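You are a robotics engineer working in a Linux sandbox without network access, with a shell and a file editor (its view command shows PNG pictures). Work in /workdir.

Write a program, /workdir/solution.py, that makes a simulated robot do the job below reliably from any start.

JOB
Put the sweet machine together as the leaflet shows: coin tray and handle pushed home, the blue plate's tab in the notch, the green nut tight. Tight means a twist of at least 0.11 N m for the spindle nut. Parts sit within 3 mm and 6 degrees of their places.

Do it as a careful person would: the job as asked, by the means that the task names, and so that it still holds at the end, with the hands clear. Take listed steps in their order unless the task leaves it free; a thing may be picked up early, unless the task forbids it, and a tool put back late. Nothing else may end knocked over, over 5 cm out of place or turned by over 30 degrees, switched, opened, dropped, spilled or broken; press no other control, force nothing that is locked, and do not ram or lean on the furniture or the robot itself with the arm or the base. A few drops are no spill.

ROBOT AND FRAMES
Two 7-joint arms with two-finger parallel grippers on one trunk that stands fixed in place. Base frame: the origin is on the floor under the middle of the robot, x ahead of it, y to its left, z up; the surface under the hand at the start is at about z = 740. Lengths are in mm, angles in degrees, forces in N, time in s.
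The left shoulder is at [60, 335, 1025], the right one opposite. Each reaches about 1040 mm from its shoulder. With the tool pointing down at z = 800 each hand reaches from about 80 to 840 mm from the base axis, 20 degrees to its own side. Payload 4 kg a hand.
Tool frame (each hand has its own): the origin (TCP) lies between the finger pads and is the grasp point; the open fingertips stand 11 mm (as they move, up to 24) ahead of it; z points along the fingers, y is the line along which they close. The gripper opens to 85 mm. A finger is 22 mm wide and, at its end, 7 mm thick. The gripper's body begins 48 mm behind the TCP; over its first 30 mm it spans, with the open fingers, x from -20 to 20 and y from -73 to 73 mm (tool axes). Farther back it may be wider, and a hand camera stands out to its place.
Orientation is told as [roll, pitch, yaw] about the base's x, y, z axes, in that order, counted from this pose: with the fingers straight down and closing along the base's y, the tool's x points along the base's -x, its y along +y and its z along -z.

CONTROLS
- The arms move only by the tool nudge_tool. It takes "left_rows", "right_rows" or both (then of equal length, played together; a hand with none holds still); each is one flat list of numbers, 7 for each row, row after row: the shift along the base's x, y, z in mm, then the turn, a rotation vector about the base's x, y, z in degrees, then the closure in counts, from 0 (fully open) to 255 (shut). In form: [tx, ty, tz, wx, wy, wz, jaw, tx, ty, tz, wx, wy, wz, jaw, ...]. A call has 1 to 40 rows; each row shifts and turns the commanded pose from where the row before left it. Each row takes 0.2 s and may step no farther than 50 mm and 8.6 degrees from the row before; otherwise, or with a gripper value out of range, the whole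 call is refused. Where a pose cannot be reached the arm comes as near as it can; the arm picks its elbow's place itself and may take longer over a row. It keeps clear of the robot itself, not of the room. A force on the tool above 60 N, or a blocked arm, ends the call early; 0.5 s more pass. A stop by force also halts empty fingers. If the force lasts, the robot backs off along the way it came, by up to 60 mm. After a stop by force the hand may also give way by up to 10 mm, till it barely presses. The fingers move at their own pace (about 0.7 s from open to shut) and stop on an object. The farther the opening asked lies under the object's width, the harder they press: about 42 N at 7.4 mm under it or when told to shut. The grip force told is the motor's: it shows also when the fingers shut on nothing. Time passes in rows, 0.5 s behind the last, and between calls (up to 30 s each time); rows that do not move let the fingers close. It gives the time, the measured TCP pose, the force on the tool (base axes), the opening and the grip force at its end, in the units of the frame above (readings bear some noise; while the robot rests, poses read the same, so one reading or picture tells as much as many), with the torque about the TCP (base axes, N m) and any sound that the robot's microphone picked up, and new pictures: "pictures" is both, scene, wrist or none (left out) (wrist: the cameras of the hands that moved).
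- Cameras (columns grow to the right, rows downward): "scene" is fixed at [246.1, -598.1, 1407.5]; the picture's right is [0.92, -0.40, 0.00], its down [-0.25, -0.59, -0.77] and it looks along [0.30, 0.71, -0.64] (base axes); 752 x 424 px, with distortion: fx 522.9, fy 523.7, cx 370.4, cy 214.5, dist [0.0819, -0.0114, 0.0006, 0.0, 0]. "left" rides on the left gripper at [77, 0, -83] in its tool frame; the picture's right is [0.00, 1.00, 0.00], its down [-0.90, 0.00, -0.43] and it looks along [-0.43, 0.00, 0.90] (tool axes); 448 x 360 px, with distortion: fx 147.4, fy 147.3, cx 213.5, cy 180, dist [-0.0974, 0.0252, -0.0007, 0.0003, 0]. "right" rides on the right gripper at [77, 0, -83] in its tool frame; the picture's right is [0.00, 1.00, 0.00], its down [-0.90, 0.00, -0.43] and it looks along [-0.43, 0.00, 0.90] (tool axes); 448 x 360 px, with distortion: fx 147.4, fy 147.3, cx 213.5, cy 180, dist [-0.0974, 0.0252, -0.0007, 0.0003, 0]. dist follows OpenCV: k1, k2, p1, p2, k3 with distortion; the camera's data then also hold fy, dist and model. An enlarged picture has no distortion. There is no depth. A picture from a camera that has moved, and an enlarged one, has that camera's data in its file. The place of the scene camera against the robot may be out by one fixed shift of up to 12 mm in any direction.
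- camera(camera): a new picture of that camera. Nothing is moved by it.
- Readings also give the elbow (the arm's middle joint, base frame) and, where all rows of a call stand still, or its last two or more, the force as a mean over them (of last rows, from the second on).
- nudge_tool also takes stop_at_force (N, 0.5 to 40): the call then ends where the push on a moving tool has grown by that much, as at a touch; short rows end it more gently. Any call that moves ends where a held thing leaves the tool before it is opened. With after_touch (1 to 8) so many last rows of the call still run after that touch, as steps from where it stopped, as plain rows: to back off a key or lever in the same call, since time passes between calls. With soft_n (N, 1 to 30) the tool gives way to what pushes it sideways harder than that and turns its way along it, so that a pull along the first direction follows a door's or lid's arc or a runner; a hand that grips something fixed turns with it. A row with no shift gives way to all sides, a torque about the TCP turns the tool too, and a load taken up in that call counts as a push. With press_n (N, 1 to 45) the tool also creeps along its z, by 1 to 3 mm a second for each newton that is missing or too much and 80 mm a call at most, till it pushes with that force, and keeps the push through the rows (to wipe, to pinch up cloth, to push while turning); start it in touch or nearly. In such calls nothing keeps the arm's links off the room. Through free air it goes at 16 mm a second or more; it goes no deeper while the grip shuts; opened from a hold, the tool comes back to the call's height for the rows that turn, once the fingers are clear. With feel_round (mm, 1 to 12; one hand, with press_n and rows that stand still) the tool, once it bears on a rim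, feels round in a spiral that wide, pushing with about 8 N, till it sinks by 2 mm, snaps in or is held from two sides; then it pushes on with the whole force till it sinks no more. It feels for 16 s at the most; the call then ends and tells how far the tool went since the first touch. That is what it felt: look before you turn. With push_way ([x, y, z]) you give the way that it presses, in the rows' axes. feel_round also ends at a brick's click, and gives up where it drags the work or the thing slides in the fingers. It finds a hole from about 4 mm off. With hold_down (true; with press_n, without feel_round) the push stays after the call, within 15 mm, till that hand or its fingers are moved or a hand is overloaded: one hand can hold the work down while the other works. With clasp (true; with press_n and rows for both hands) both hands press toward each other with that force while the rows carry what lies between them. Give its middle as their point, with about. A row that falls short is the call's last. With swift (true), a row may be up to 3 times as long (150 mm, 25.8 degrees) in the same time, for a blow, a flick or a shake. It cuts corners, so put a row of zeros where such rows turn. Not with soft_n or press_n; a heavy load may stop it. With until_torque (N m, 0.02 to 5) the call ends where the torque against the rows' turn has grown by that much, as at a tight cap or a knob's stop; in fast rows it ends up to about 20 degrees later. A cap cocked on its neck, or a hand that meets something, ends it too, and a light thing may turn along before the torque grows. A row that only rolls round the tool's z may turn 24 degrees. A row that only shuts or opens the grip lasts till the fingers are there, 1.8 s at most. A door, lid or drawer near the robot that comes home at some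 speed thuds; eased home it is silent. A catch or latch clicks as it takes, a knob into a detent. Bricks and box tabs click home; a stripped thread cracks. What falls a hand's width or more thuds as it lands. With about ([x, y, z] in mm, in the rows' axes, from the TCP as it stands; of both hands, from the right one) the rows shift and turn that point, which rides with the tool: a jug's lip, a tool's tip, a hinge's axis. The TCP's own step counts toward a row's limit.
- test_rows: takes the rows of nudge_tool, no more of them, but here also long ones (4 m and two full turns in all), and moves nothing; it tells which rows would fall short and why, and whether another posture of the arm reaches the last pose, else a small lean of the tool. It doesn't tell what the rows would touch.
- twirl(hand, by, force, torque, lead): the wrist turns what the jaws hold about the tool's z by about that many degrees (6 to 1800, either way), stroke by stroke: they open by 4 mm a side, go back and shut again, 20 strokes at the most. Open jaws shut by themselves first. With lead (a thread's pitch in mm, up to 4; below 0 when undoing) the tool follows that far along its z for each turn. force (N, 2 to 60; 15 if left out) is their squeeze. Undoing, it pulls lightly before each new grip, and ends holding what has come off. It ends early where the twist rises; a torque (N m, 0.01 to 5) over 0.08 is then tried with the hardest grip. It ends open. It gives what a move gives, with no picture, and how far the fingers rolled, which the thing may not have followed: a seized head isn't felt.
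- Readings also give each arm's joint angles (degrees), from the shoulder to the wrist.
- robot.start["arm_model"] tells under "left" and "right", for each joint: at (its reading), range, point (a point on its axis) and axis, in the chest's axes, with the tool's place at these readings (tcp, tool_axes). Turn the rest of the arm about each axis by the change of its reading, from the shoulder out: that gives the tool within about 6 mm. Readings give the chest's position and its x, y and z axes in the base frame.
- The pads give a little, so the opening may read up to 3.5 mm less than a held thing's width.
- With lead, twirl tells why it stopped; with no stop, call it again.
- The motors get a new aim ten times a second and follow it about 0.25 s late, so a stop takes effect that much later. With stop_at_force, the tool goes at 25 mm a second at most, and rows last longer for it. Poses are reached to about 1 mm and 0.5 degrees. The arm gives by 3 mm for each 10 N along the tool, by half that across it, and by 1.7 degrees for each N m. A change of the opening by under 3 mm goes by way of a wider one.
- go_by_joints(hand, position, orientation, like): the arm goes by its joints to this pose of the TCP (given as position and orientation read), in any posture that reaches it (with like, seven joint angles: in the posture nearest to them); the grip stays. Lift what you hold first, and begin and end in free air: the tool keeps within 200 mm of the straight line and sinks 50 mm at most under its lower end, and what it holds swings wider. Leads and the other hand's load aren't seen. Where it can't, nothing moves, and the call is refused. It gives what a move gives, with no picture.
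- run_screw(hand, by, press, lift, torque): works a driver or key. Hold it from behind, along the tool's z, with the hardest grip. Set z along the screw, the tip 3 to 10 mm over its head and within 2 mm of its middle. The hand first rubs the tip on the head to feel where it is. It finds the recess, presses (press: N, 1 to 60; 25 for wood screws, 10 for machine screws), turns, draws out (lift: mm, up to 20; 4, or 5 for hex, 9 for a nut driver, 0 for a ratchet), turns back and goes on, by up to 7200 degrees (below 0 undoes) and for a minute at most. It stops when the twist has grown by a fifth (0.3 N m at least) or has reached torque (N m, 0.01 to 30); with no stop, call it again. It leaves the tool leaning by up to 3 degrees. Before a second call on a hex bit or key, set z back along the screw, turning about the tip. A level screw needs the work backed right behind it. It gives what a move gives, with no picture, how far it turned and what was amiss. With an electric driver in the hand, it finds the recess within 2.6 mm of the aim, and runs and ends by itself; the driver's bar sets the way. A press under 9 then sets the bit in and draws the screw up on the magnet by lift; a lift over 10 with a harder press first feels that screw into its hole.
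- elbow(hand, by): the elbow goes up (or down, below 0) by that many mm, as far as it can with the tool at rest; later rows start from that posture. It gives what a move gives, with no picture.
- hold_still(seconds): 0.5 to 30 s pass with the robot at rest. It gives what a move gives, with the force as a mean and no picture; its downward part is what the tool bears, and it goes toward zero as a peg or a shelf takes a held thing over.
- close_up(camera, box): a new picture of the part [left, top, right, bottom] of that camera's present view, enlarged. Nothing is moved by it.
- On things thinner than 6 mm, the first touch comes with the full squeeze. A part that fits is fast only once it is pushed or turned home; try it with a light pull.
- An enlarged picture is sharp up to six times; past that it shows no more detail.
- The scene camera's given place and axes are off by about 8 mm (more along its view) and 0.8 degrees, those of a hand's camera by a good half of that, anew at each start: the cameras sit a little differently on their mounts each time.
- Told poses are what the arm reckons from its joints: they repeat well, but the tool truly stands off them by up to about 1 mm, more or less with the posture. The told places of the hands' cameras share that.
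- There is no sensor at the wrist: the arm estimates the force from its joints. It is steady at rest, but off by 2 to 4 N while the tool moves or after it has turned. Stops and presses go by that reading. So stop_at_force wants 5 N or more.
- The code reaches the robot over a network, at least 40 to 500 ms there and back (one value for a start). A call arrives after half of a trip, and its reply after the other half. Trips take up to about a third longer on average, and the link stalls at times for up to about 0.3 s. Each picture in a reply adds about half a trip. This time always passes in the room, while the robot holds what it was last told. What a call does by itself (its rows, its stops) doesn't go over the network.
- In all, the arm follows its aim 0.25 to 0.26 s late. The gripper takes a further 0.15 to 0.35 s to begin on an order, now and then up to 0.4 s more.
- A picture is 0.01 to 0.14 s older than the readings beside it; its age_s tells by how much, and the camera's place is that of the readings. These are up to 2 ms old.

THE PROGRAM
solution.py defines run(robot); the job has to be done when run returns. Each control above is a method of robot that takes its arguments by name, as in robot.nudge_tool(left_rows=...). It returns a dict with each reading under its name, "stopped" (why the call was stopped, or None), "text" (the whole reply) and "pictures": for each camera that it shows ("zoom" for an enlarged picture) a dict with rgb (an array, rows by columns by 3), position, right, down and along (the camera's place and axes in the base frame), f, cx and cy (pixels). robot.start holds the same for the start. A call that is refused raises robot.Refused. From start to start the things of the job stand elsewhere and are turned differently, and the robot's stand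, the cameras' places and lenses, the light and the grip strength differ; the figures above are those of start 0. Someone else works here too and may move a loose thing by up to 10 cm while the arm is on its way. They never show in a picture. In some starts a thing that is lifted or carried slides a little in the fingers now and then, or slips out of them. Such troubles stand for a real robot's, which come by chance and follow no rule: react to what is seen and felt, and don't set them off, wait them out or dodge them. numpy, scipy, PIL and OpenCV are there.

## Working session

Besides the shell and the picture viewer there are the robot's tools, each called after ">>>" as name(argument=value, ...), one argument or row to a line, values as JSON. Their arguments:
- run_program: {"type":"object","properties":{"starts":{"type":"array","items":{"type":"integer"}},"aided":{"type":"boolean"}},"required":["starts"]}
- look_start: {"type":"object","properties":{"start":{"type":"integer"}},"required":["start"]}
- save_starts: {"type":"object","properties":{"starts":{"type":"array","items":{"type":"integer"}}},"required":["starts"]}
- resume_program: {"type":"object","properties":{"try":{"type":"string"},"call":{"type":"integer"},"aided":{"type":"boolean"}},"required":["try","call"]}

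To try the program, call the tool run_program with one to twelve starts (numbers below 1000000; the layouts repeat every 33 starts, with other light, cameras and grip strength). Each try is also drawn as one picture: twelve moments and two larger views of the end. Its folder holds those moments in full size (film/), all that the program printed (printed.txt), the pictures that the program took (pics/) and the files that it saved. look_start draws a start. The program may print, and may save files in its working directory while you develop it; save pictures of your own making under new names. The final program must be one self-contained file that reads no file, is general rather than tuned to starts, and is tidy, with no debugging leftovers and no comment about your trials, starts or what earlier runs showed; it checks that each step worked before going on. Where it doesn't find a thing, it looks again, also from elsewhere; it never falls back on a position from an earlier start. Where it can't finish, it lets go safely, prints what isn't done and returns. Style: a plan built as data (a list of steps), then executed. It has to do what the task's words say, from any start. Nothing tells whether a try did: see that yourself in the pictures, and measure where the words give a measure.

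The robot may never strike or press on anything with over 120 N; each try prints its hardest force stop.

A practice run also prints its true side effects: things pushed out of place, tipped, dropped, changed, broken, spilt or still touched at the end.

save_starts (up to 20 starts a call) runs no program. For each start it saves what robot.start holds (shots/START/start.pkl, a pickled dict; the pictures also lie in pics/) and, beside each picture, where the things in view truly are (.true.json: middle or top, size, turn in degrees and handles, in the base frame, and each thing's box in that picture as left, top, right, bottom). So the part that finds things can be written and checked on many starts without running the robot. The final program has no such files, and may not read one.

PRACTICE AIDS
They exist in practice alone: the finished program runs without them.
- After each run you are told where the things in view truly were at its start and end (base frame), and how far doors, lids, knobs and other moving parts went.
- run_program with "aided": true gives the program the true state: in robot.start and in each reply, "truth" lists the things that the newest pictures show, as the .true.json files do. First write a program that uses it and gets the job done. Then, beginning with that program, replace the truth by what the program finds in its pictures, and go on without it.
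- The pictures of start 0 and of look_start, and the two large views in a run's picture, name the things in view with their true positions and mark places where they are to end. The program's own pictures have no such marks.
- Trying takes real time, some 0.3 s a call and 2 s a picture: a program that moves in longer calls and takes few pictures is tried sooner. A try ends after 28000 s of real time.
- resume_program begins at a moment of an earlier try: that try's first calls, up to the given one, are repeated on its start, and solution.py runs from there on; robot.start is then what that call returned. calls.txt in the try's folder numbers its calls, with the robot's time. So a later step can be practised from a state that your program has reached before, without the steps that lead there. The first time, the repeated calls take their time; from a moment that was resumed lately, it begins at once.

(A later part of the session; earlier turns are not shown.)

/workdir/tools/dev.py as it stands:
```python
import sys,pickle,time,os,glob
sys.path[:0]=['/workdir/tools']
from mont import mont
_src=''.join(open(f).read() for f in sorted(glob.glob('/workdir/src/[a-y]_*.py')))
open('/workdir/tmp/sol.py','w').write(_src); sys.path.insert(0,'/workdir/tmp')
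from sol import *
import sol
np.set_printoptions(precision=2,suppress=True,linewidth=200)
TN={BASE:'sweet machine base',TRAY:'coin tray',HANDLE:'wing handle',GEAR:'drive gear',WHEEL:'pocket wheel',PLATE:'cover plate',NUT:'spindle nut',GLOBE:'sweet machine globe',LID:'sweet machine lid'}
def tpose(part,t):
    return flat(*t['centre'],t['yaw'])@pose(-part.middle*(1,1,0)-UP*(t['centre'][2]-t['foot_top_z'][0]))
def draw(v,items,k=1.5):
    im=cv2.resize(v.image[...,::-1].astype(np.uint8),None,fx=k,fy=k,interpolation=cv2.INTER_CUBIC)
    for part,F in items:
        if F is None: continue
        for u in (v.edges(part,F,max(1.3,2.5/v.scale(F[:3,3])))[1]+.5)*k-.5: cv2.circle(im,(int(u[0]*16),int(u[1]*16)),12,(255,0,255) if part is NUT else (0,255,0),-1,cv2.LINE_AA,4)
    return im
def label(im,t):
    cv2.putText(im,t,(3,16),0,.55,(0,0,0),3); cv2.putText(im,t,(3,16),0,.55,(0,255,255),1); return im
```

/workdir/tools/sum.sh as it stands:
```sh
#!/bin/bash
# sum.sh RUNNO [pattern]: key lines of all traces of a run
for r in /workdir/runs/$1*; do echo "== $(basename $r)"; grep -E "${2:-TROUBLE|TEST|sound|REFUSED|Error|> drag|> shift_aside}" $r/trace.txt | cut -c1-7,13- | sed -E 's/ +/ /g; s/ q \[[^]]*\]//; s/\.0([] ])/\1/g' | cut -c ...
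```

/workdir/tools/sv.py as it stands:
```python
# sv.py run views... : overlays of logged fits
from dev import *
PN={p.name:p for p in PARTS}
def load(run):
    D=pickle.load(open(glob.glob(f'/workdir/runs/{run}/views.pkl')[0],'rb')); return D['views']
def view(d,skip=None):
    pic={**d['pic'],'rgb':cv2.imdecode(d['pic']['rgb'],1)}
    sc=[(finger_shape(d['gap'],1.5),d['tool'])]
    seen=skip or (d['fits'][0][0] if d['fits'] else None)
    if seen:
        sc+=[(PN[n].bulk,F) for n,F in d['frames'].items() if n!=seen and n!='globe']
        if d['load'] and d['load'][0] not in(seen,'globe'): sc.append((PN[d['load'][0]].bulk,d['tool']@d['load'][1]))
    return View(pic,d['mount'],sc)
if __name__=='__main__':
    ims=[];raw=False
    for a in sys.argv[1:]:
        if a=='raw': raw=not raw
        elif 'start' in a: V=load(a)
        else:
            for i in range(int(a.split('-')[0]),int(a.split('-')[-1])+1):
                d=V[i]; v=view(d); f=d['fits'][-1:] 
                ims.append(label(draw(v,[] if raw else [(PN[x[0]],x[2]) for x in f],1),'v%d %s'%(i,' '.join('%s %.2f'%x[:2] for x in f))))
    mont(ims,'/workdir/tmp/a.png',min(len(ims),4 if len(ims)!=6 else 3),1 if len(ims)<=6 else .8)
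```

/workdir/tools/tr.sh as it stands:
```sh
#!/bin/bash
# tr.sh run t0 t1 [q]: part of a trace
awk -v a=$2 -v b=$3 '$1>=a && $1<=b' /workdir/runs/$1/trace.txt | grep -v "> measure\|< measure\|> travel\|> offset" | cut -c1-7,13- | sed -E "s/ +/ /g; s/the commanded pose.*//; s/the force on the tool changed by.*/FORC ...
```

>>> run_program(
  starts=[0,1,2,3,4,5],
  aided=true,
)

```text
start 0: the program ran to its end; ended at 747 s after 485 calls; force stops 0; side effects: none; picture: runs/028_start0/film.png
truly, at the start (base frame, mm): sweet machine base middle [608.0, -18.0, 813.0], turned -98.0 degrees; coin tray middle [410.0, -74.0, 753.0], turned -112.0 degrees; wing handle middle [452.0, 34.0, 748.0], turned -26.0 degrees; drive gear middle [385.0, 124.0, 749.0], turned -126.0 degrees; pocket wheel middle [512.0, 133.0, 751.0], turned -75.0 degrees; cover plate middle [510.0, -204.0, 747.0], turned -109.0 degrees; sweet machine globe middle [656.0, 162.0, 790.0], turned -91.0 degrees; sweet machine lid middle [636.0, -172.0, 761.0], turned -178.0 degrees; spindle nut middle [427.0, -208.0, 748.0], turned -76.0 degrees; square post middle [540.0, 280.0, 841.0], turned -90.0 degrees; square post middle [620.0, 280.0, 841.0], turned -90.0 degrees; brass thumb nut middle [435.0, 250.0, 748.0], turned 90.0 degrees; brass thumb nut middle [400.0, 310.0, 748.0], turned 90.0 degrees; post block middle [580.0, 280.0, 754.0], turned -90.0 degrees; small soy sauce bottle middle [585.0, -360.0, 801.0], turned 3.0 degrees; peg hook middle [467.0, 451.0, 769.0], turned -90.0 degrees
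truly, at the end (base frame, mm): sweet machine base middle [608.0, -18.0, 813.0], turned -98.0 degrees; coin tray middle [586.0, -13.0, 758.0], turned -98.0 degrees; wing handle middle [538.0, -8.0, 792.0], turned -98.0 degrees; drive gear middle [616.0, -18.0, 824.0], turned -132.0 degrees; pocket wheel middle [618.0, -19.0, 844.0], turned -105.0 degrees; cover plate middle [635.0, -22.0, 862.0], turned -100.0 degrees; sweet machine globe middle [616.0, -19.0, 897.0], turned -102.0 degrees; sweet machine lid middle [615.0, -20.0, 960.0], turned -178.0 degrees; spindle nut middle [617.0, -19.0, 878.0], turned -98.0 degrees; peg hook middle [467.0, 451.0, 769.0], turned -90.0 degrees; hook bar middle [372.0, 550.0, 753.0], turned -90.0 degrees; brass thumb nut middle [400.0, 310.0, 748.0], turned 90.0 degrees; peg hook middle [467.0, 517.0, 769.0], turned -90.0 degrees; square post middle [540.0, 280.0, 841.0], turned -90.0 degrees; bottle cap middle [482.0, -380.0, 749.0], turned 90.0 degrees; bottle cap middle [494.0, -440.0, 749.0], turned 90.0 degrees
put the globe on: it found no way there; nothing moved
put the lid on: the lid is not firm in the fingers
put the lid on: the lid is not firm in the fingers
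The sweet machine is put together.
t 747.3 real 620 views 115

start 1: the program ran to its end; ended at 934 s after 577 calls; force stops 0; side effects: none; picture: runs/028_start1/film.png
truly, at the start (base frame, mm): sweet machine base middle [648.0, -26.0, 813.0], turned 98.0 degrees; coin tray middle [398.0, -127.0, 753.0], turned -93.0 degrees; wing handle middle [368.0, 5.0, 748.0], turned 43.0 degrees; drive gear middle [472.0, -3.0, 749.0], turned -165.0 degrees; pocket wheel middle [472.0, 141.0, 751.0], turned 110.0 degrees; cover plate middle [427.0, -257.0, 747.0], turned -33.0 degrees; sweet machine globe middle [665.0, 152.0, 790.0], turned -94.0 degrees; sweet machine lid middle [641.0, -196.0, 761.0], turned -90.0 degrees; spindle nut middle [501.0, -84.0, 748.0], turned 152.0 degrees; square post middle [540.0, 280.0, 841.0], turned -90.0 degrees; square post middle [620.0, 280.0, 841.0], turned -90.0 degrees; brass thumb nut middle [435.0, 250.0, 748.0], turned 90.0 degrees; brass thumb nut middle [400.0, 310.0, 748.0], turned 90.0 degrees; small soy sauce bottle middle [585.0, -360.0, 801.0], turned 3.0 degrees; post block middle [580.0, 280.0, 754.0], turned -90.0 degrees; bottle cap middle [482.0, -380.0, 749.0], turned 90.0 degrees
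truly, at the end (base frame, mm): sweet machine base middle [645.0, -50.0, 813.0], turned -137.0 degrees; coin tray middle [628.0, -34.0, 758.0], turned -137.0 degrees; wing handle middle [596.0, 1.0, 792.0], turned -137.0 degrees; drive gear middle [651.0, -57.0, 824.0], turned -175.0 degrees; pocket wheel middle [650.0, -57.0, 844.0], turned 133.0 degrees; cover plate middle [664.0, -70.0, 862.0], turned -138.0 degrees; sweet machine globe middle [650.0, -56.0, 897.0], turned -117.0 degrees; sweet machine lid middle [650.0, -56.0, 960.0], turned -85.0 degrees; spindle nut middle [651.0, -57.0, 878.0], turned 134.0 degrees; peg hook middle [467.0, 451.0, 769.0], turned -90.0 degrees; hook bar middle [372.0, 550.0, 753.0], turned -90.0 degrees; brass thumb nut middle [400.0, 310.0, 748.0], turned 90.0 degrees; peg hook middle [467.0, 517.0, 769.0], turned -90.0 degrees; square post middle [540.0, 280.0, 841.0], turned -90.0 degrees; bottle cap middle [482.0, -380.0, 749.0], turned 90.0 degrees; bottle cap middle [494.0, -440.0, 749.0], turned 90.0 degrees
make room in front of the base: the base is not firm in the fingers
push the coin tray home: the coin tray does not go in
push the coin tray home: stopped in row 9 (left hand): the force on the tool changed by as much as was asked; the commanded pose now lies on the row's line, as far along as the tool got
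The sweet machine is put together.
t 934.2 real 772 views 147

start 2: the program ran to its end; ended at 410 s after 218 calls; force stops 0; side effects: none; picture: runs/028_start2/film.png
truly, at the start (base frame, mm): sweet machine base middle [749.0, 89.0, 813.0], turned 90.0 degrees; coin tray middle [492.0, 77.0, 753.0], turned 108.0 degrees; wing handle middle [626.0, -48.0, 748.0], turned -74.0 degrees; drive gear middle [457.0, 289.0, 749.0], turned 114.0 degrees; pocket wheel middle [590.0, 236.0, 751.0], turned -99.0 degrees; cover plate middle [515.0, -40.0, 747.0], turned 10.0 degrees; sweet machine globe middle [767.0, 262.0, 790.0], turned -93.0 degrees; sweet machine lid middle [735.0, -114.0, 761.0], turned -176.0 degrees; spindle nut middle [611.0, 47.0, 748.0], turned -60.0 degrees; square post middle [640.0, 380.0, 841.0], turned -90.0 degrees; brass thumb nut middle [500.0, 410.0, 748.0], turned 90.0 degrees; brass thumb nut middle [535.0, 350.0, 748.0], turned 90.0 degrees; square post middle [720.0, 380.0, 841.0], turned -90.0 degrees; peg hook middle [567.0, 551.0, 769.0], turned -90.0 degrees; post block middle [680.0, 380.0, 754.0], turned -90.0 degrees; peg hook middle [567.0, 617.0, 769.0], turned -90.0 degrees
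truly, at the end (base frame, mm): sweet machine base middle [710.0, 125.0, 813.0], turned 89.0 degrees; coin tray middle [530.0, 115.0, 753.0], turned -90.0 degrees; wing handle middle [626.0, -48.0, 748.0], turned -74.0 degrees; drive gear middle [457.0, 289.0, 749.0], turned 114.0 degrees; pocket wheel middle [590.0, 236.0, 751.0], turned -99.0 degrees; cover plate middle [515.0, -40.0, 747.0], turned 10.0 degrees; sweet machine globe middle [767.0, 262.0, 790.0], turned -93.0 degrees; sweet machine lid middle [735.0, -114.0, 761.0], turned -176.0 degrees; spindle nut middle [611.0, 47.0, 748.0], turned -60.0 degrees; bottle cap middle [582.0, -280.0, 749.0], turned 90.0 degrees; small soy sauce bottle middle [685.0, -260.0, 801.0], turned 3.0 degrees; small fish sauce bottle middle [760.0, -260.0, 801.0], turned 10.0 degrees; bottle cap middle [594.0, -340.0, 749.0], turned 90.0 degrees; small cooking oil bottle middle [685.0, -335.0, 801.0], turned -16.0 degrees; small vinegar bottle middle [760.0, -335.0, 801.0], turned -18.0 degrees; brass thumb nut middle [500.0, 410.0, 748.0], turned 90.0 degrees
push the coin tray home: the coin tray does not go in
push the coin tray home: no room to move the coin tray to
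push the coin tray home: the base is not where it was
Not done: push the coin tray home; push the wing handle home; bring the spindle within reach; put the drive gear on the spindle; put the pocket wheel on the spindle; put the cover plate on, its tab in the notch; put the nut on the spindle; tighten the nut; put the globe on; put the lid on; take the hands away
t 407.9 real 292 views 66

start 3: the program ran to its end; ended at 683 s after 419 calls; force stops 0; side effects: none; picture: runs/028_start3/film.png
truly, at the start (base frame, mm): sweet machine base middle [680.0, -71.0, 813.0], turned -97.0 degrees; coin tray middle [415.0, -207.0, 753.0], turned 92.0 degrees; wing handle middle [500.0, -116.0, 748.0], turned 106.0 degrees; drive gear middle [441.0, 32.0, 749.0], turned -1.0 degrees; pocket wheel middle [543.0, 87.0, 751.0], turned -83.0 degrees; cover plate middle [536.0, -218.0, 747.0], turned -122.0 degrees; sweet machine globe middle [697.0, 104.0, 790.0], turned -76.0 degrees; sweet machine lid middle [694.0, -242.0, 761.0], turned -96.0 degrees; spindle nut middle [430.0, -283.0, 748.0], turned 54.0 degrees; square post middle [590.0, 230.0, 841.0], turned -90.0 degrees; square post middle [670.0, 230.0, 841.0], turned -90.0 degrees; brass thumb nut middle [485.0, 200.0, 748.0], turned 90.0 degrees; brass thumb nut middle [450.0, 260.0, 748.0], turned 90.0 degrees; post block middle [630.0, 230.0, 754.0], turned -90.0 degrees; small soy sauce bottle middle [635.0, -410.0, 801.0], turned 3.0 degrees; peg hook middle [517.0, 401.0, 769.0], turned -90.0 degrees
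truly, at the end (base frame, mm): sweet machine base middle [680.0, -71.0, 813.0], turned -97.0 degrees; coin tray middle [657.0, -68.0, 758.0], turned -97.0 degrees; wing handle middle [610.0, -62.0, 792.0], turned -97.0 degrees; drive gear middle [689.0, -71.0, 824.0], turned -12.0 degrees; pocket wheel middle [688.0, -72.0, 844.0], turned -98.0 degrees; cover plate middle [707.0, -74.0, 861.0], turned -97.0 degrees; sweet machine globe middle [697.0, 104.0, 790.0], turned -76.0 degrees; sweet machine lid middle [694.0, -242.0, 761.0], turned -96.0 degrees; spindle nut middle [689.0, -72.0, 886.0], turned -58.0 degrees; brass thumb nut middle [485.0, 200.0, 748.0], turned 90.0 degrees; hook bar middle [422.0, 500.0, 753.0], turned -90.0 degrees; square post middle [590.0, 230.0, 841.0], turned -90.0 degrees; brass thumb nut middle [450.0, 260.0, 748.0], turned 90.0 degrees; peg hook middle [517.0, 401.0, 769.0], turned -90.0 degrees; peg hook middle [517.0, 467.0, 769.0], turned -90.0 degrees; peg hook middle [517.0, 533.0, 769.0], turned -90.0 degrees
measure the left camera's mount: the left camera's views of the pocket wheel disagree
tighten the nut: the spindle nut sits 7.9 mm and 1 degrees off
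tighten the nut: found no base
tighten the nut: found no base
Not done: tighten the nut; put the globe on; put the lid on; take the hands away
t 680.6 real 527 views 135

start 4: the program ran to its end; ended at 807 s after 482 calls; force stops 0; side effects: none; picture: runs/028_start4/film.png
truly, at the start (base frame, mm): sweet machine base middle [747.0, 25.0, 813.0], turned -113.0 degrees; coin tray middle [485.0, -69.0, 753.0], turned 34.0 degrees; wing handle middle [584.0, -15.0, 748.0], turned 113.0 degrees; drive gear middle [529.0, 57.0, 749.0], turned 5.0 degrees; pocket wheel middle [589.0, 194.0, 751.0], turned -93.0 degrees; cover plate middle [571.0, -208.0, 747.0], turned 136.0 degrees; sweet machine globe middle [733.0, 216.0, 790.0], turned -88.0 degrees; sweet machine lid middle [725.0, -138.0, 761.0], turned -90.0 degrees; spindle nut middle [600.0, -91.0, 748.0], turned -94.0 degrees; square post middle [640.0, 330.0, 841.0], turned -90.0 degrees; brass thumb nut middle [535.0, 300.0, 748.0], turned 90.0 degrees; brass thumb nut middle [500.0, 360.0, 748.0], turned 90.0 degrees; bottle cap middle [582.0, -330.0, 749.0], turned 90.0 degrees; small soy sauce bottle middle [685.0, -310.0, 801.0], turned 3.0 degrees; square post middle [720.0, 330.0, 841.0], turned -90.0 degrees; bottle cap middle [594.0, -390.0, 749.0], turned 90.0 degrees
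truly, at the end (base frame, mm): sweet machine base middle [665.0, 44.0, 813.0], turned -119.0 degrees; coin tray middle [645.0, 54.0, 758.0], turned -119.0 degrees; wing handle middle [603.0, 92.0, 754.0], turned -145.0 degrees; drive gear middle [673.0, 39.0, 824.0], turned -4.0 degrees; pocket wheel middle [673.0, 39.0, 844.0], turned -119.0 degrees; cover plate middle [689.0, 31.0, 862.0], turned -121.0 degrees; sweet machine globe middle [673.0, 39.0, 897.0], turned -89.0 degrees; sweet machine lid middle [672.0, 38.0, 960.0], turned -60.0 degrees; spindle nut middle [673.0, 40.0, 878.0], turned -74.0 degrees; brass thumb nut middle [500.0, 360.0, 748.0], turned 90.0 degrees; hook bar middle [472.0, 600.0, 753.0], turned -90.0 degrees; peg hook middle [567.0, 501.0, 769.0], turned -90.0 degrees; brass thumb nut middle [535.0, 300.0, 748.0], turned 90.0 degrees; square post middle [640.0, 330.0, 841.0], turned -90.0 degrees; bottle cap middle [582.0, -450.0, 749.0], turned 90.0 degrees; bottle cap middle [594.0, -390.0, 749.0], turned 90.0 degrees
push the coin tray home: the coin tray is not firm in the fingers
tighten the nut: the spindle nut sits 8.4 mm and 0 degrees off
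The sweet machine is put together.
t 807.0 real 685 views 121

start 5: the program ran to its end; ended at 788 s after 430 calls; force stops 0; side effects: none; picture: runs/028_start5/film.png
truly, at the start (base frame, mm): sweet machine base middle [622.0, -80.0, 813.0], turned -176.0 degrees; coin tray middle [475.0, -112.0, 753.0], turned -75.0 degrees; wing handle middle [372.0, -50.0, 748.0], turned 39.0 degrees; drive gear middle [357.0, 134.0, 749.0], turned -136.0 degrees; pocket wheel middle [480.0, 18.0, 751.0], turned -177.0 degrees; cover plate middle [471.0, -223.0, 747.0], turned -95.0 degrees; sweet machine globe middle [653.0, 108.0, 790.0], turned -77.0 degrees; sweet machine lid middle [629.0, -241.0, 761.0], turned -83.0 degrees; spindle nut middle [387.0, -224.0, 748.0], turned 56.0 degrees; square post middle [540.0, 230.0, 841.0], turned -90.0 degrees; square post middle [620.0, 230.0, 841.0], turned -90.0 degrees; brass thumb nut middle [435.0, 200.0, 748.0], turned 90.0 degrees; post block middle [580.0, 230.0, 754.0], turned -90.0 degrees; brass thumb nut middle [400.0, 260.0, 748.0], turned 90.0 degrees; small soy sauce bottle middle [585.0, -410.0, 801.0], turned 3.0 degrees; peg hook middle [467.0, 401.0, 769.0], turned -90.0 degrees
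truly, at the end (base frame, mm): sweet machine base middle [626.0, -80.0, 813.0], turned -101.0 degrees; coin tray middle [604.0, -75.0, 758.0], turned -101.0 degrees; wing handle middle [557.0, -67.0, 792.0], turned -101.0 degrees; drive gear middle [636.0, -82.0, 824.0], turned -151.0 degrees; pocket wheel middle [636.0, -82.0, 844.0], turned 169.0 degrees; cover plate middle [654.0, -85.0, 862.0], turned -102.0 degrees; sweet machine globe middle [635.0, -81.0, 897.0], turned -121.0 degrees; sweet machine lid middle [636.0, -81.0, 960.0], turned -66.0 degrees; spindle nut middle [635.0, -82.0, 878.0], turned 34.0 degrees; hook bar middle [372.0, 500.0, 753.0], turned -90.0 degrees; peg hook middle [467.0, 401.0, 769.0], turned -90.0 degrees; peg hook middle [467.0, 467.0, 769.0], turned -90.0 degrees; peg hook middle [467.0, 533.0, 769.0], turned -90.0 degrees; bottle cap middle [482.0, -430.0, 749.0], turned 90.0 degrees; bottle cap middle [494.0, -490.0, 749.0], turned 90.0 degrees; hook rest middle [495.0, 500.0, 754.0], turned -90.0 degrees
make room in front of the base: the base is not firm in the fingers
The sweet machine is put together.
t 788.1 real 643 views 108
```

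```bash
cd /workdir && tools/sum.sh 028 "TROUBLE|TEST|sound|REFUSED|Error|> drag|> shift_aside|< wring" 230
```

```text
== 028_start0
 91.7 75 > shift_aside wing handle
 488.3 312 < wring True
 511.5 328 TEST left hand would fall short: row 14, 15, 16, 17, 18, 19, 20 (row 14: joint 1 at its end (1 is at the shoulder); short by 12 mm and 1 degrees; another posture of the arm reaches the last pose)
 511.5 329 TEST left hand would fall short: row 15, 16, 17, 18, 19, 20, 21, 22, 23, 24, 25, 26, 27, 28, 29 (row 15: joint 1 at its end (1 is at the shoulder); short by 4 mm and 4 degrees; another posture of the arm reaches the las
 515.1 330 REFUSED go_by_joints it found no way there; nothing moved
 526 339 TEST left hand would fall short: row 7, 8, 9 (row 7: joint 1 at its end (1 is at the shoulder); short by 30 mm and 7 degrees; another posture of the arm reaches the last pose)
 526 340 TEST left hand would fall short: row 9, 10, 11, 12, 13, 14, 15, 16, 17, 18, 19, 20, 21, 22 (row 9: joint 1 at its end (1 is at the shoulder); short by 11 mm and 14 degrees; another posture of the arm reaches the last pose
 610.9 390 TROUBLE the lid is not firm in the fingers
 652.3 417 TROUBLE the lid is not firm in the fingers
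== 028_start1
 107 81 > shift_aside drive gear
 136.1 96 > drag [639 -29 740] y-105 l0.0
 164.9 106 TROUBLE the base is not firm in the fingers
 190.2 126 > shift_aside coin tray .
 331.7 214 TROUBLE the coin tray does not go in
 382.6 250 TROUBLE stopped in row 9 (left hand): the force on the tool changed by as much as was asked; the commanded pose now lies on the row's line, as far along as the tool got
 697.2 464 < wring False
 854.9 520 < wring True
== 028_start2
 126.1 76 > drag [700.3 129.6 740] y-90.1 l0.0
 160.6 87 > shift_aside coin tray .
 332.3 177 TROUBLE the coin tray does not go in
 379.4 210 > shift_aside coin tray .
 379.4 210 TROUBLE no room to move the coin tray to
 407.9 218 TROUBLE the base is not where it was
== 028_start3
 60.6 38 TROUBLE the left camera's views of the pocket wheel disagree
 175 116 > shift_aside pocket wheel
 204 131 > shift_aside wing handle
 234.2 146 > shift_aside coin tray .
 560.5 345 < wring True
 564.1 349 TROUBLE the spindle nut sits 7.9 mm and 1 degrees off
 621.4 384 TROUBLE found no base
 680.6 419 TROUBLE found no base
== 028_start4
 100.4 75 > shift_aside drive gear
 156.8 106 TROUBLE the coin tray is not firm in the fingers
 210.8 139 TEST right hand would fall short: row 17, 18, 19, 20, 21, 22, 23 (row 17: joint 1 at its end (1 is at the shoulder); short by 7 mm and 4 degrees; another posture of the arm reaches the last pose)
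 210.8 140 TEST right hand would fall short: row 8, 9, 10, 11, 12, 13, 14, 15, 16, 17, 18, 19, 20, 21, 22, 23, 24, 25, 26, 27, 28, 29 (row 8: joint 1 at its end (1 is at the shoulder); short by 9 mm and 6 degrees; another posture 
 299.4 189 > drag [674.2 41.1 740.1] y-113 l0.0
 491.1 315 < wring True
 494.5 320 TROUBLE the spindle nut sits 8.4 mm and 0 degrees off
 586.7 369 < wring False
 695.8 414 < wring False
 716.1 422 < wring True
== 028_start5
 112.5 74 > drag [621.3 -68.7 740] y-75 l0.0
 143.5 83 TROUBLE the base is not firm in the fingers
 173 103 > shift_aside pocket wheel
 693.5 374 < wring True
```

```bash
cd /workdir && grep "FIT.* base" runs/028_start2/trace.txt | head -12 | cut -c1-7,17- | sed -E 's/ +/ /g'; python3 tools/sv.py raw 028_start2 $(grep "FIT.* base" runs/028_start2/trace.txt | grep -o " v[0-9]*" | uniq | head -4 | tr -d v)
```

```text
 31.9 FIT v7 base 1.17 [744.6 87.3 745.2] y89.2 l0.0 n3 TRUE d[4.6 -1.9] y90 l0 z740
 31.9 FIT v7 base 1.17 [744.6 87.3 745.1] y89.2 l0.0 n1 TRUE d[4.6 -1.9] y90 l0 z740
 126.1 FIT v31 base 1.10 [740.4 89.6 740.2] y-0.1 l0.0 n3 TRUE d[-8.7 -8.4] y90 l0 z740
 126.1 FIT v31 base 0.95 [740.3 89.6 740.3] y-90.1 l0.1 n1 TRUE d[-17.7 0.6] y90 l0 z740
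 143.3 FIT v36 base 1.12 [739.7 89.1 740.6] y-90.2 l0.1 n3 TRUE d[-18.3 0.2] y90 l0 z740
 160.6 FIT v37 base 1.12 [700.5 125.1 740.3] y-90.7 l0.0 n3 TRUE d[-18.5 0.3] y89 l0 z740
 212.3 FIT v42 base 0.91 [701.0 126.1 740.3] y-89.9 l0.0 n3 TRUE d[-18.0 1.0] y89 l0 z740
 349.5 FIT v49 base 0.85 [700.9 125.9 740.3] y-90.1 l0.0 n3 TRUE d[-18.1 0.9] y89 l0 z740
 379.4 FIT v58 base 1.16 [700.9 125.6 740.6] y89.5 l0.0 n3 TRUE d[-0.1 0.6] y89 l0 z740
 379.4 FIT v58 base 1.17 [700.8 125.7 740.7] y89.5 l0.0 n1 TRUE d[-0.2 0.6] y89 l0 z740
 407.9 FIT v64 base 0.67 [700.5 125.7 740.0] y88.9 l0.0 n3 TRUE d[-0.5 0.5] y89 l0 z740
```

View /workdir/tmp/a.png

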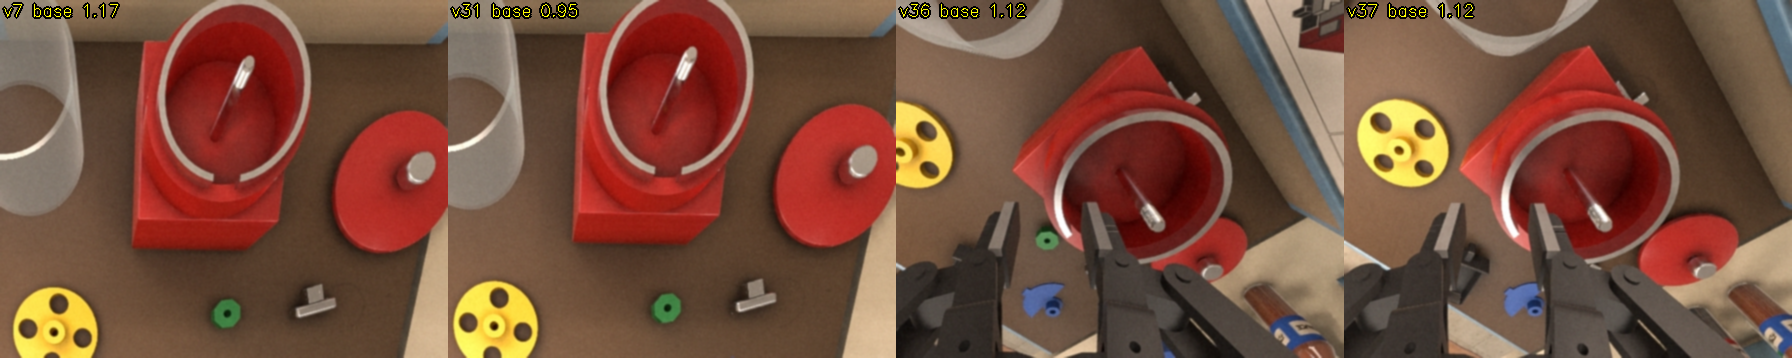

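```bash
cd /workdir && tools/tr.sh 028_start3 527 565 | cut -c1-180
```

```text
 527.9 324 . n r 5 [0.2 0.4 -0.3] -> [687.5 -71.3 915.2] [-0.2 0.7 -120.1] e [-0.4 0.4 0.5] F [0 1 -1] Tz -0.07 g 27.6 35 
 529.7 325 . n r 5 [0.4 -0.4 -0.5] -> [687.5 -71.4 914.6] [-0.2 0.7 -120.1] e [-0.4 0.3 -0.1] F [1 2 -1] Tz -0.12 g 27.6 35 
 531.5 326 . n r 5 [0.4 -0.3 -6.4] -> [687.5 -72.2 908.1] [-0.2 0.6 -120.1] e [-0.4 -0.5 -0.1] F [1 1 -1] Tz -0.05 g 27.6 34 
 532.9 327 . n r 3 [0 0 -5.5] {saf12} -> [687.9 -72 904.5] [0.1 0.7 -120.1] e [-0 -0.3 1.8] F [0 0 2] Tz 0.06 g 27.6 35 
 532.9 327 < pass_gate True
 532.9 327 > let_go
 534.1 328 . n r 2 [-0 -0.3 1.8] -> [687.9 -72 904.5] [0.1 0.6 -120.1] e [0 0 0] F [0 1 -0] Tz 0.09 g 27.6 35 
 534.1 328 > draw_back 44
 535.5 329 . n r 1 [0 0 0] -> [687.9 -71.9 904.5] [0.1 0.6 -120.1] e [0 0.1 0] F [-0 1 -0] Tz 0.1 g 44 0 
 537.7 330 . n r 7 [0 0 55] -> [687.7 -72.5 959.1] [0.1 0.6 -120.1] e [-0.2 -0.5 -0.4] F [0 0 -2] Tz 0.07 g 44 0 
 537.7 330 > verify spindle nut (0,0,7.50)
 537.7 330 > face spindle nut
 537.7 331 FIT v99 base 1.17 [687.8 -72 739.7] y-97.3 l0.1 n3 TRUE d[-1.1 0.2] y-97 l0 z740
 537.7 331 > seating spindle nut [687.8 -72 877.5] y-7.6 l0.0
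 537.7 332 FIT v100 spindle nut 1.13 [687.9 -72 877.8] y-7.8 l0.9 n1 TRUE d[-1.1 -0] y38 l0 z878
 537.7 332 < seating True
 537.7 332 VERIFY spindle nut [0 0.1 0.3] [-0.8 0.6 89.5] 0.5
 537.7 332 > tighten
 543.5 334 . n r 15 [-0.1 0 -24.8] -> [687.8 -72.3 933.3] [-0.2 0.2 -30.4] e [-0 -0.3 -1.4] F [3 -1 1] Tz -0.13 g 44 0 
 543.5 335 FIT v101 base 1.10 [687.9 -72.2 739.6] y-97.3 l0.1 n3 TRUE d[-1.1 -0.1] y-97 l0 z740
 543.5 335 > seating spindle nut [687.9 -72.2 877.6] y-7.7 l0.9
 543.5 336 FIT v102 spindle nut 1.15 [687.9 -72.3 877.8] y-7.6 l0.1 n1 TRUE d[-1.1 -0.3] y38 l0 z878
 543.5 336 < seating True
 547.6 337 . n r 7 [0 -0.2 -29.9] {saf14} -> [687.9 -72.5 903.5] [-0.2 0.2 -30.5] e [0 -0.3 -1.3] F [-2 -0 2] Tz -0.05 g 44 0 
 549.4 338 . n r 5 [0 0 0] -> [687.9 -72.3 903.5] [-0.2 0.2 -30.5] e [0 -0.1 -1.3] F [0 -1 -0] Tz -0.12 g 44 0 
 551.5 339 . n r 1 [0 0 0] -> [688.7 -71.1 904.1] [0.1 0.1 -30.5] e [0.8 1.2 0.6] F [4 3 -0] Tz -0.16 g 27.6 35 
 555.6 340 . n r 19 [-0 0.1 -1.1] {'until_torque': 0.35} -> [688.8 -71.2 903.8] [-0.4 0.3 -123.9] e [0.9 1 1.4] F [-2 1 -2] Tz 0.34 g 27.6 35 row 9 (right hand): the torque grew by
 555.6 340 > wring
 556.6 341 . n r 1 [0 0 0] -> [688.8 -71.2 903.8] [-0.4 0.3 -124] e [0 0 0] F [-2 1 -2] Tz 0.36 g 27.6 34 
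 557.6 342 . n r 1 [0 0 0] -> [688.8 -71.2 903.8] [-0.4 0.3 -124.5] e [0 0 0] F [-3 3 -3] Tz 0.4 g 27.6 35 
 558.6 343 . n r 1 [0 0 0] -> [688.8 -71.2 903.8] [-0.4 0.3 -125] e [0 0 0] F [-3 2 -2] Tz 0.38 g 27.6 35 
 559.6 344 . n r 1 [0 0 0] -> [688.8 -71.2 903.8] [-0.4 0.3 -125.4] e [0 0 0] F [-2 2 -2] Tz 0.42 g 27.6 34 
 560.5 345 . n r 1 [0 0 0] -> [688.8 -71.2 903.8] [-0.4 0.3 -125.9] e [0 0 0] F [-3 2 -2] Tz 0.44 g 27.6 35 
 560.5 345 < wring True
 560.5 345 > draw_back 44
 561.9 346 . n r 1 [0 0 0] -> [688.8 -71.2 903.8] [-0.4 0.3 -125.9] e [0 0 0] F [-3 2 -2] Tz 0.44 g 44 0 
 564.1 347 . n r 7 [-1.8 -0.8 55] -> [686.7 -72.1 959] [-0.4 0.3 -125.9] e [-0.3 -0.1 0.2] F [-3 2 -2] Tz 0.35 g 44 0 
 564.1 347 > verify spindle nut
 564.1 347 > face spindle nut
 564.1 348 FIT v103 base 1.16 [688.1 -72.1 739.8] y-97.3 l0.1 n3 TRUE d[-0.8 0] y-97 l0 z740
 564.1 348 > seating spindle nut [688.1 -72.1 870] y-7.6 l0.0
 564.1 349 FIT v104 spindle nut 1.13 [688.1 -72.2 877.7] y-13.1 l0.8 n1 TRUE d[-0.9 -0.2] y-58 l0 z878
 564.1 349 < seating True
 564.1 349 VERIFY spindle nut [0 0 7.7] [-0.6 0.6 84.2] 7.9
 564.1 349 TROUBLE the spindle nut sits 7.9 mm and 1 degrees off
 564.1 349 > recover
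 564.1 349 > free_hand
 564.1 349 > draw_back 44
```

```bash
cd /workdir && tools/tr.sh 028_start4 455 718 | grep -E "until_|FIT.*nut|wring|saf12|HELD" | cut -c1-170; tools/tr.sh 028_start1 660 760 | grep -E "until_|FIT.*nut|wring|saf12|HELD" | cut -c1-170
```

```text
 456.9 290 FIT v90 spindle nut 1.12 [645.8 41.3 907.6] y15.7 l0.3 n1 TRUE d[-1.2 -0.7] y-74 l0 z907
 456.9 290 HELD spindle nut [-1.19 0.99 2.39] [-0.1 -0.3 0.2]
 462 294 FIT v91 spindle nut 1.12 [672.1 39.4 888.2] y15.9 l0.2 n1 TRUE d[-0.9 -0.6] y-74 l1 z888
 462 294 HELD spindle nut [-0.77 0.38 2.44] [-0 -0.4 0]
 466.8 297 . n l 3 [0 0 -5.5] {saf12} -> [664.1 40.8 908.5] [0 20.4 173.4] e [0.5 0.5 2.1] F [1 -1 3] Tz 0.1 g 27.6 30 
 471.2 302 FIT v93 spindle nut 1.12 [672 39.2 878.3] y15.8 l0.3 n1 TRUE d[-1 -0.8] y-74 l0 z878
 477.7 306 FIT v95 spindle nut 1.14 [672.6 39.1 878.3] y15.9 l0.2 n1 TRUE d[-0.4 -0.9] y-74 l0 z878
 486.8 310 . n l 19 [0.4 -0.3 -2.5] {'until_torque': 0.35} -> [672.9 39.8 905.4] [-0.1 -0.1 -87.7] e [0.3 0.7 2.6] F [0 1 -0] Tz 0.3 g 27.6 30 row 4 (left hand): the torq
 486.8 310 > wring
 491.1 315 < wring True
 494.5 319 FIT v97 spindle nut 0.44 [672.2 38.8 866.7] y24 l0.5 n1 TRUE d[-0.8 -1.2] y-112 l0 z878
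 494.5 320 FIT v98 spindle nut 1.14 [672.2 38.8 878.4] y-111.7 l0.2 n1 TRUE d[-0.8 -1.2] y-112 l0 z878
 494.5 320 FIT v98 spindle nut 1.14 [672.2 38.8 878.4] y-111.7 l0.2 n1 TRUE d[-0.8 -1.2] y-112 l0 z878
 494.5 320 FIT v98 spindle nut 1.14 [672.2 38.8 878.4] y-111.8 l0.2 n1 TRUE d[-0.8 -1.2] y-112 l0 z878
 494.5 320 FIT v98 spindle nut 1.14 [672.2 38.8 878.4] y-111.7 l0.2 n1 TRUE d[-0.8 -1.2] y-112 l0 z878
 528.5 340 FIT v106 spindle nut 1.13 [672.5 39.1 878.2] y-111.8 l0.2 n1 TRUE d[-0.5 -0.9] y-112 l0 z878
 544.2 345 . n l 19 [0.2 0.3 -1.5] {'until_torque': 0.35} -> [673.2 39.2 904.9] [0.3 -0.1 0.5] e [0.6 0.1 0.7] F [5 1 2] Tz -0.23 g 27.6 30 
 561.8 350 . n l 19 [-0 -0.2 -0.1] {'until_torque': 0.35} -> [672.8 39.2 902.5] [0.2 -0.1 0.6] e [0.2 0.1 -0.8] F [2 2 -3] Tz -0.13 g 27.6 30 
 574.6 355 . n l 19 [0.2 -0.2 -0.2] {'until_torque': 0.35} -> [672.4 39.4 902.3] [-0.1 0.1 -162] e [-0.2 0.3 -0] F [-2 1 0] Tz 0.26 g 27.6 30 row 7 (left hand): the torqu
 574.6 355 > wring
 586.7 369 < wring False
 601.5 374 . n l 19 [-0.2 -0.1 -1.2] {'until_torque': 0.35} -> [672.9 39.3 902.7] [0.2 -0.2 12.2] e [0.3 0.2 0.6] F [5 1 2] Tz -0.2 g 27.6 30 
 618.7 379 . n l 19 [0.1 0 0.2] {'until_torque': 0.35} -> [673.2 39.4 900.3] [0.2 -0.2 12.6] e [0.6 0.3 -0.8] F [3 4 -1] Tz -0.19 g 27.6 30 
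 634.2 384 . n l 19 [-0 0.4 0.3] {'until_torque': 0.35} -> [673 39.2 899.7] [0.2 -0.2 12.4] e [0.4 0.1 -0.5] F [5 2 -0] Tz -0.3 g 27.6 30 
 651.4 390 . n l 19 [-0.1 0.4 -1.2] {'until_torque': 0.35} -> [673.4 39.5 899.8] [0.2 -0.1 12.3] e [0.8 0.4 0.5] F [2 2 1] Tz -0.41 g 27.6 30 
 669.3 395 . n l 19 [-0.1 0.1 0.2] {'until_torque': 0.35} -> [672.9 39.3 897.3] [0.1 0 12.3] e [0.3 0.2 -1] F [3 1 -1] Tz -0.27 g 27.6 29 
 683.5 400 . n l 40 [-0.1 -0.3 0.1] {'until_torque': 0.35} -> [672.4 39.4 897.7] [0 0 -156.3] e [-0.2 0.3 -0.1] F [-1 -1 1] Tz 0.33 g 27.6 30 row 9 (left hand): the torqu
 683.5 400 > wring
 695.8 414 < wring False
 713.5 419 . n l 40 [0.2 -0.1 -0] {'until_torque': 0.35} -> [672.3 39.4 897.8] [0.2 -0.1 -141.9] e [-0.3 0.3 0] F [-1 -1 1] Tz 0.1 g 27.6 30 row 37 (left hand): the torqu
 713.5 419 > wring
 716.1 422 < wring True
 663.6 434 FIT v128 spindle nut 1.04 [650.6 -58.4 887.7] y-1.5 l0.4 n1 TRUE d[-0.4 -2.4] y134 l1 z888
 663.6 434 HELD spindle nut [-0.41 0.78 1.23] [0 -0.1 0.5]
 668.2 437 . n r 3 [0 0 -5.5] {saf12} -> [649.8 -58.3 905.2] [-0.1 -0.3 -113.5] e [-0.4 -0.5 1] F [-1 -2 3] Tz 0.2 g 27.6 22 
 672.4 442 FIT v130 spindle nut 1.13 [650.6 -58.5 877.6] y-1.4 l0.2 n1 TRUE d[-0.4 -1.5] y134 l0 z878
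 677.5 446 FIT v132 spindle nut 1.15 [651.2 -58 877.4] y-1.3 l0.4 n1 TRUE d[0.2 -1] y134 l0 z878
 686.1 450 . n r 19 [-0.2 -0.3 -1.9] {'until_torque': 0.35} -> [651.1 -57.6 903.6] [-0.2 -0.2 -63.7] e [-0.1 0.4 1.7] F [-0 3 2] Tz 0.02 g 27.6 22 row 5 (right hand): the
 686.1 450 > wring
 697.2 464 < wring False
 710.6 469 . n r 19 [0.2 -0.1 -0.4] {'until_torque': 0.35} -> [650.8 -55.9 903.1] [-0.1 -0.4 65.6] e [-0.4 2.1 -0.2] F [-3 6 2] Tz -0.07 g 27.6 22 
 725.5 474 . n r 19 [-0.1 -0 0] {'until_torque': 0.35} -> [651.1 -55.6 901.6] [0 -0.3 65.8] e [-0.1 2.4 -0.7] F [-4 4 1] Tz 0.28 g 27.6 22 
 741.4 480 . n r 19 [-0.1 0.4 -1.1] {'until_torque': 0.35} -> [651 -55.3 901.6] [0 -0.2 65.8] e [-0.2 2.7 0.2] F [-3 2 1] Tz -0.05 g 27.6 22 
```

```bash
cd /workdir && tools/tr.sh 028_start4 299 335 | cut -c1-200; echo; tools/tr.sh 028_start1 136 166 | cut -c1-200; echo; tools/tr.sh 028_start5 120 144 | cut -c1-200
```

```text
 299.4 187 . n l 7 [-77.2 31.8 -18.1] -> [597.7 86.5 846.1] [-0.1 29.7 156.9] e [-0.2 -0.7 0.7] F [2 1 0] Tz -0.12 g 84.8 0 
 299.4 188 FIT v65 base 1.13 [754.2 21.1 740.1] y-113 l0.1 n3 TRUE d[-1.1 -0.4] y-113 l0 z740
 299.4 188 > seating wing handle [681.5 51.9 785] y-113 l0.0
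 299.4 189 FIT v66 wing handle 1.40 [680.8 52.1 785] y-112.9 l0 n1 TRUE d[-1.2 0.1] y-113 l4 z784
 299.4 189 < seating True
 299.4 189 VERIFY wing handle [0 -0.7 -0] [0 0 0] 0.7
 299.4 189 > make_room
 299.4 189 > best_stand (lid,globe,pocket wheel,cover plate,drive gear,spindle nut)
 299.4 189 < best_stand Stand(3 [674.2 41.1 740.1] y-113 l0 ())
 299.4 189 > drag [674.2 41.1 740.1] y-113 l0.0
 299.4 189 > take base .
 304.4 191 . n l 12 [128 -18.5 56.1] -> [725.7 68.8 901.6] [-0.3 20.2 -158.3] e [-0.2 0.1 0.1] F [1 0 1] Tz -0.04 g 34.1 0 
 304.4 192 FIT v67 base 1.14 [754.6 20.8 740] y-112.8 l0.1 n3 TRUE d[-0.7 -0.7] y-113 l0 z740
 306.8 193 . n l 3 [0.2 -0.4 -20] -> [726.2 68.2 881.9] [-0.2 20.2 -158.3] e [0.2 -0.2 0.4] F [1 0 0] Tz -0.25 g 34.1 0 
 309.2 194 . n l 9 [0 0 -35] {saf14} -> [725.9 68.4 846.5] [-0.2 20.2 -158.3] e [-0.1 0 -0] F [-0 -1 -2] Tz 0.18 g 34.1 0 
 310.5 195 . n l 1 [0 0 0] -> [726.2 67.5 847] [-0.8 20.3 -157.7] e [0.2 -0.9 0.5] F [2 -3 -1] Tz 0.56 g 14.8 29 
 315.6 196 . n l 22 [-80.2 20.6 -0.1] {saf38} -> [647.7 88.7 847.8] [-0.2 19.6 -157.2] e [1.9 -0.2 1.4] F [7 -1 3] Tz 0.65 g 13.5 30 
 315.6 196 > let_go
 316.6 197 . n l 2 [1.9 -0.2 1.4] -> [648.2 88.4 847.7] [-0.4 19.4 -157.3] e [0.5 -0.3 -0.1] F [6 -1 2] Tz 0.6 g 13.5 30 
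 316.6 197 > draw_back 34
 318.3 198 . n l 1 [0 0 0] -> [648.7 88 847.9] [-0.4 19.3 -157.3] e [1 -0.7 0.1] F [1 0 2] Tz 0.16 g 34.1 0 
 320.4 199 . n l 7 [0 0 55] -> [647 88.3 903] [0.2 20 -158.3] e [-0.7 -0.4 0.2] F [0 -0 2] Tz 0.07 g 34.1 0 
 320.4 200 FIT v68 base 1.13 [671.9 38.9 740.1] y-118.6 l0 n3 TRUE d[-1 -0.8] y-119 l0 z740
 320.4 200 > best_stand (lid,globe,pocket wheel,cover plate,drive gear,spindle nut)
 320.4 200 < best_stand Stand(0.4 [671.9 38.9 740.1] y-118.6 l0 ())
 320.4 200 > fit_part drive gear
 320.4 200 > take drive gear .
 325.9 202 . n l 16 [-146.4 -31.6 -74.4] -> [500.6 56.3 828.3] [0.2 -0.2 129.1] e [-0.7 -0.8 -0.1] F [1 -1 -1] Tz -0.08 g 40 0 
 325.9 203 FIT v69 drive gear 1.24 [499.6 55.1 739.9] y9.7 l0 n3 TRUE d[-1.3 0.2] y5 l0 z740
 328.4 204 . n l 3 [-1.8 -2 -20.1] -> [499 54.2 808.8] [0.1 -0.1 129.1] e [-0.6 -0.9 0.5] F [0 -1 -1] Tz 0.01 g 40 0 
 330.9 205 . n l 9 [0 0 -35] {saf14} -> [498.7 54.8 773.7] [0.1 -0.2 129.1] e [-0.9 -0.3 0.4] F [1 0 1] Tz 0.07 g 40 0 
 332.4 206 . n l 1 [0 0 0] -> [498.5 54.5 773] [0.1 -0.2 129.6] e [-1.1 -0.6 -0.3] F [0 1 0] Tz 0.07 g 21.6 29 
 332.4 206 > lift
 334.1 207 . n l 5 [0 0 12] -> [499.4 54.1 785.1] [0.1 -0.1 129.6] e [-0.2 -1 -0.2] F [2 0 0] Tz -0.01 g 21.6 29 
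 334.1 207 > bring

 136.1 95 . n l 7 [0 0 55] -> [522.1 -160.4 830.9] [0 -0.3 94.6] e [1.4 0.4 1.5] F [-0 0 1] Tz -0.15 g 39.5 0 
 136.1 96 FIT v41 drive gear 1.28 [521.9 -160 740] y6.1 l0 n3 TRUE d[0.1 0] y-163 l0 z740
 136.1 96 > best_stand list8
 136.1 96 < best_stand Stand(3 [639 -29 740] y-105 l0 ())
 136.1 96 > drag [639 -29 740] y-105 l0.0
 136.1 96 > take base .
 143 98 . n l 23 [-190.7 590.8 260.6] -> [331.7 429.6 1090.4] [-0.1 0 180] e [1.7 -0.4 0.4] F [1 0 -0] Tz 0.13 g 39.5 0 
 148.5 100 . n r 20 [335.6 449.9 -188.6] -> [665.4 20.6 901.3] [0 20.1 142.9] e [-0.2 0.7 -0.1] F [-3 2 2] Tz 0.02 g 34.4 0 
 148.5 101 FIT v42 base 1.12 [638.7 -28.9 739.1] y97.8 l0 n3 TRUE d[-0.4 -1.6] y98 l0 z740
 150.7 102 . n r 3 [-0.4 0.2 -20.9] -> [665.5 20.3 879.6] [0.1 20.1 142.9] e [0.3 0.2 -0.9] F [-4 4 4] Tz -0.04 g 34.4 0 
 153.1 103 . n r 9 [0 0 -35] {saf14} -> [665.5 21 844.8] [0 20 143] e [0.3 0.9 -0.7] F [1 -1 0] Tz 0.2 g 34.4 0 
 154.4 104 . n r 1 [0 0 0] -> [665.7 20.1 844.8] [-0.6 20 143.2] e [0.5 0 -0.7] F [-2 -3 -0] Tz 0.51 g 15.2 20 
 163.1 105 . n r 40 [-78.2 -67.9 4.9] {saf38} -> [591.4 -52.7 851.7] [0.9 19.6 -80.4] e [4.4 -4.8 1.3] F [2 -8 -2] Tz -0.98 g 22 22 
 164.9 106 . n r 6 [8.6 -15.9 -4] {saf38} -> [599.8 -67 852.6] [0.9 19.6 -61.8] e [4.2 -3.2 6.2] F [-0 -5 6] Tz -0.87 g 22.4 22 
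 164.9 106 TROUBLE the base is not firm in the fingers
 164.9 106 > recover
 164.9 106 > free_hand
 164.9 106 > draw_back 34

 123 76 . n l 12 [-160 250 20] -> [330.3 428.7 1089.2] [0.2 0.2 179.9] e [0.3 -1.3 -0.8] F [2 5 -2] Tz -0.01 g 85.2 0 
 128.7 78 . n r 18 [249.6 377.2 -189.6] -> [580.1 -53.7 899.5] [0 -0.2 -130.8] e [0.5 -0.9 -0.9] F [-2 -2 1] Tz -0.06 g 34 0 
 128.7 79 FIT v34 base 0.99 [620.8 -88.6 739.8] y-175.8 l0 n3 TRUE d[-1.8 0.4] y-176 l0 z740
 131.7 80 . n r 3 [-0.5 0.2 -20.2] -> [579.1 -53.2 879.9] [0 -0.1 -130.8] e [-0.1 -0.6 -0.3] F [-3 -5 -1] Tz -0.05 g 34 0 
 134.2 81 . n r 9 [0 0 -35] {saf14} -> [579.6 -53.1 844.7] [0 -0.1 -130.8] e [0.4 -0.5 -0.5] F [-0 1 0] Tz 0.12 g 34 0 
 135.9 82 . n r 1 [0 0 0] -> [580.5 -54.1 844.7] [0 -0.1 -130.6] e [1.3 -1.5 -0.5] F [4 -0 0] Tz 0.11 g 12.8 25 
 143.5 83 . n r 34 [14.7 -63.7 0.3] {saf38} -> [594.2 -116.5 848.1] [0.1 -0.2 -31.2] e [0.4 -0.2 2.7] F [-1 0 3] Tz -0.63 g 19.2 25 
 143.5 83 TROUBLE the base is not firm in the fingers
 143.5 83 > recover
 143.5 83 > free_hand
 143.5 83 > draw_back 34
```

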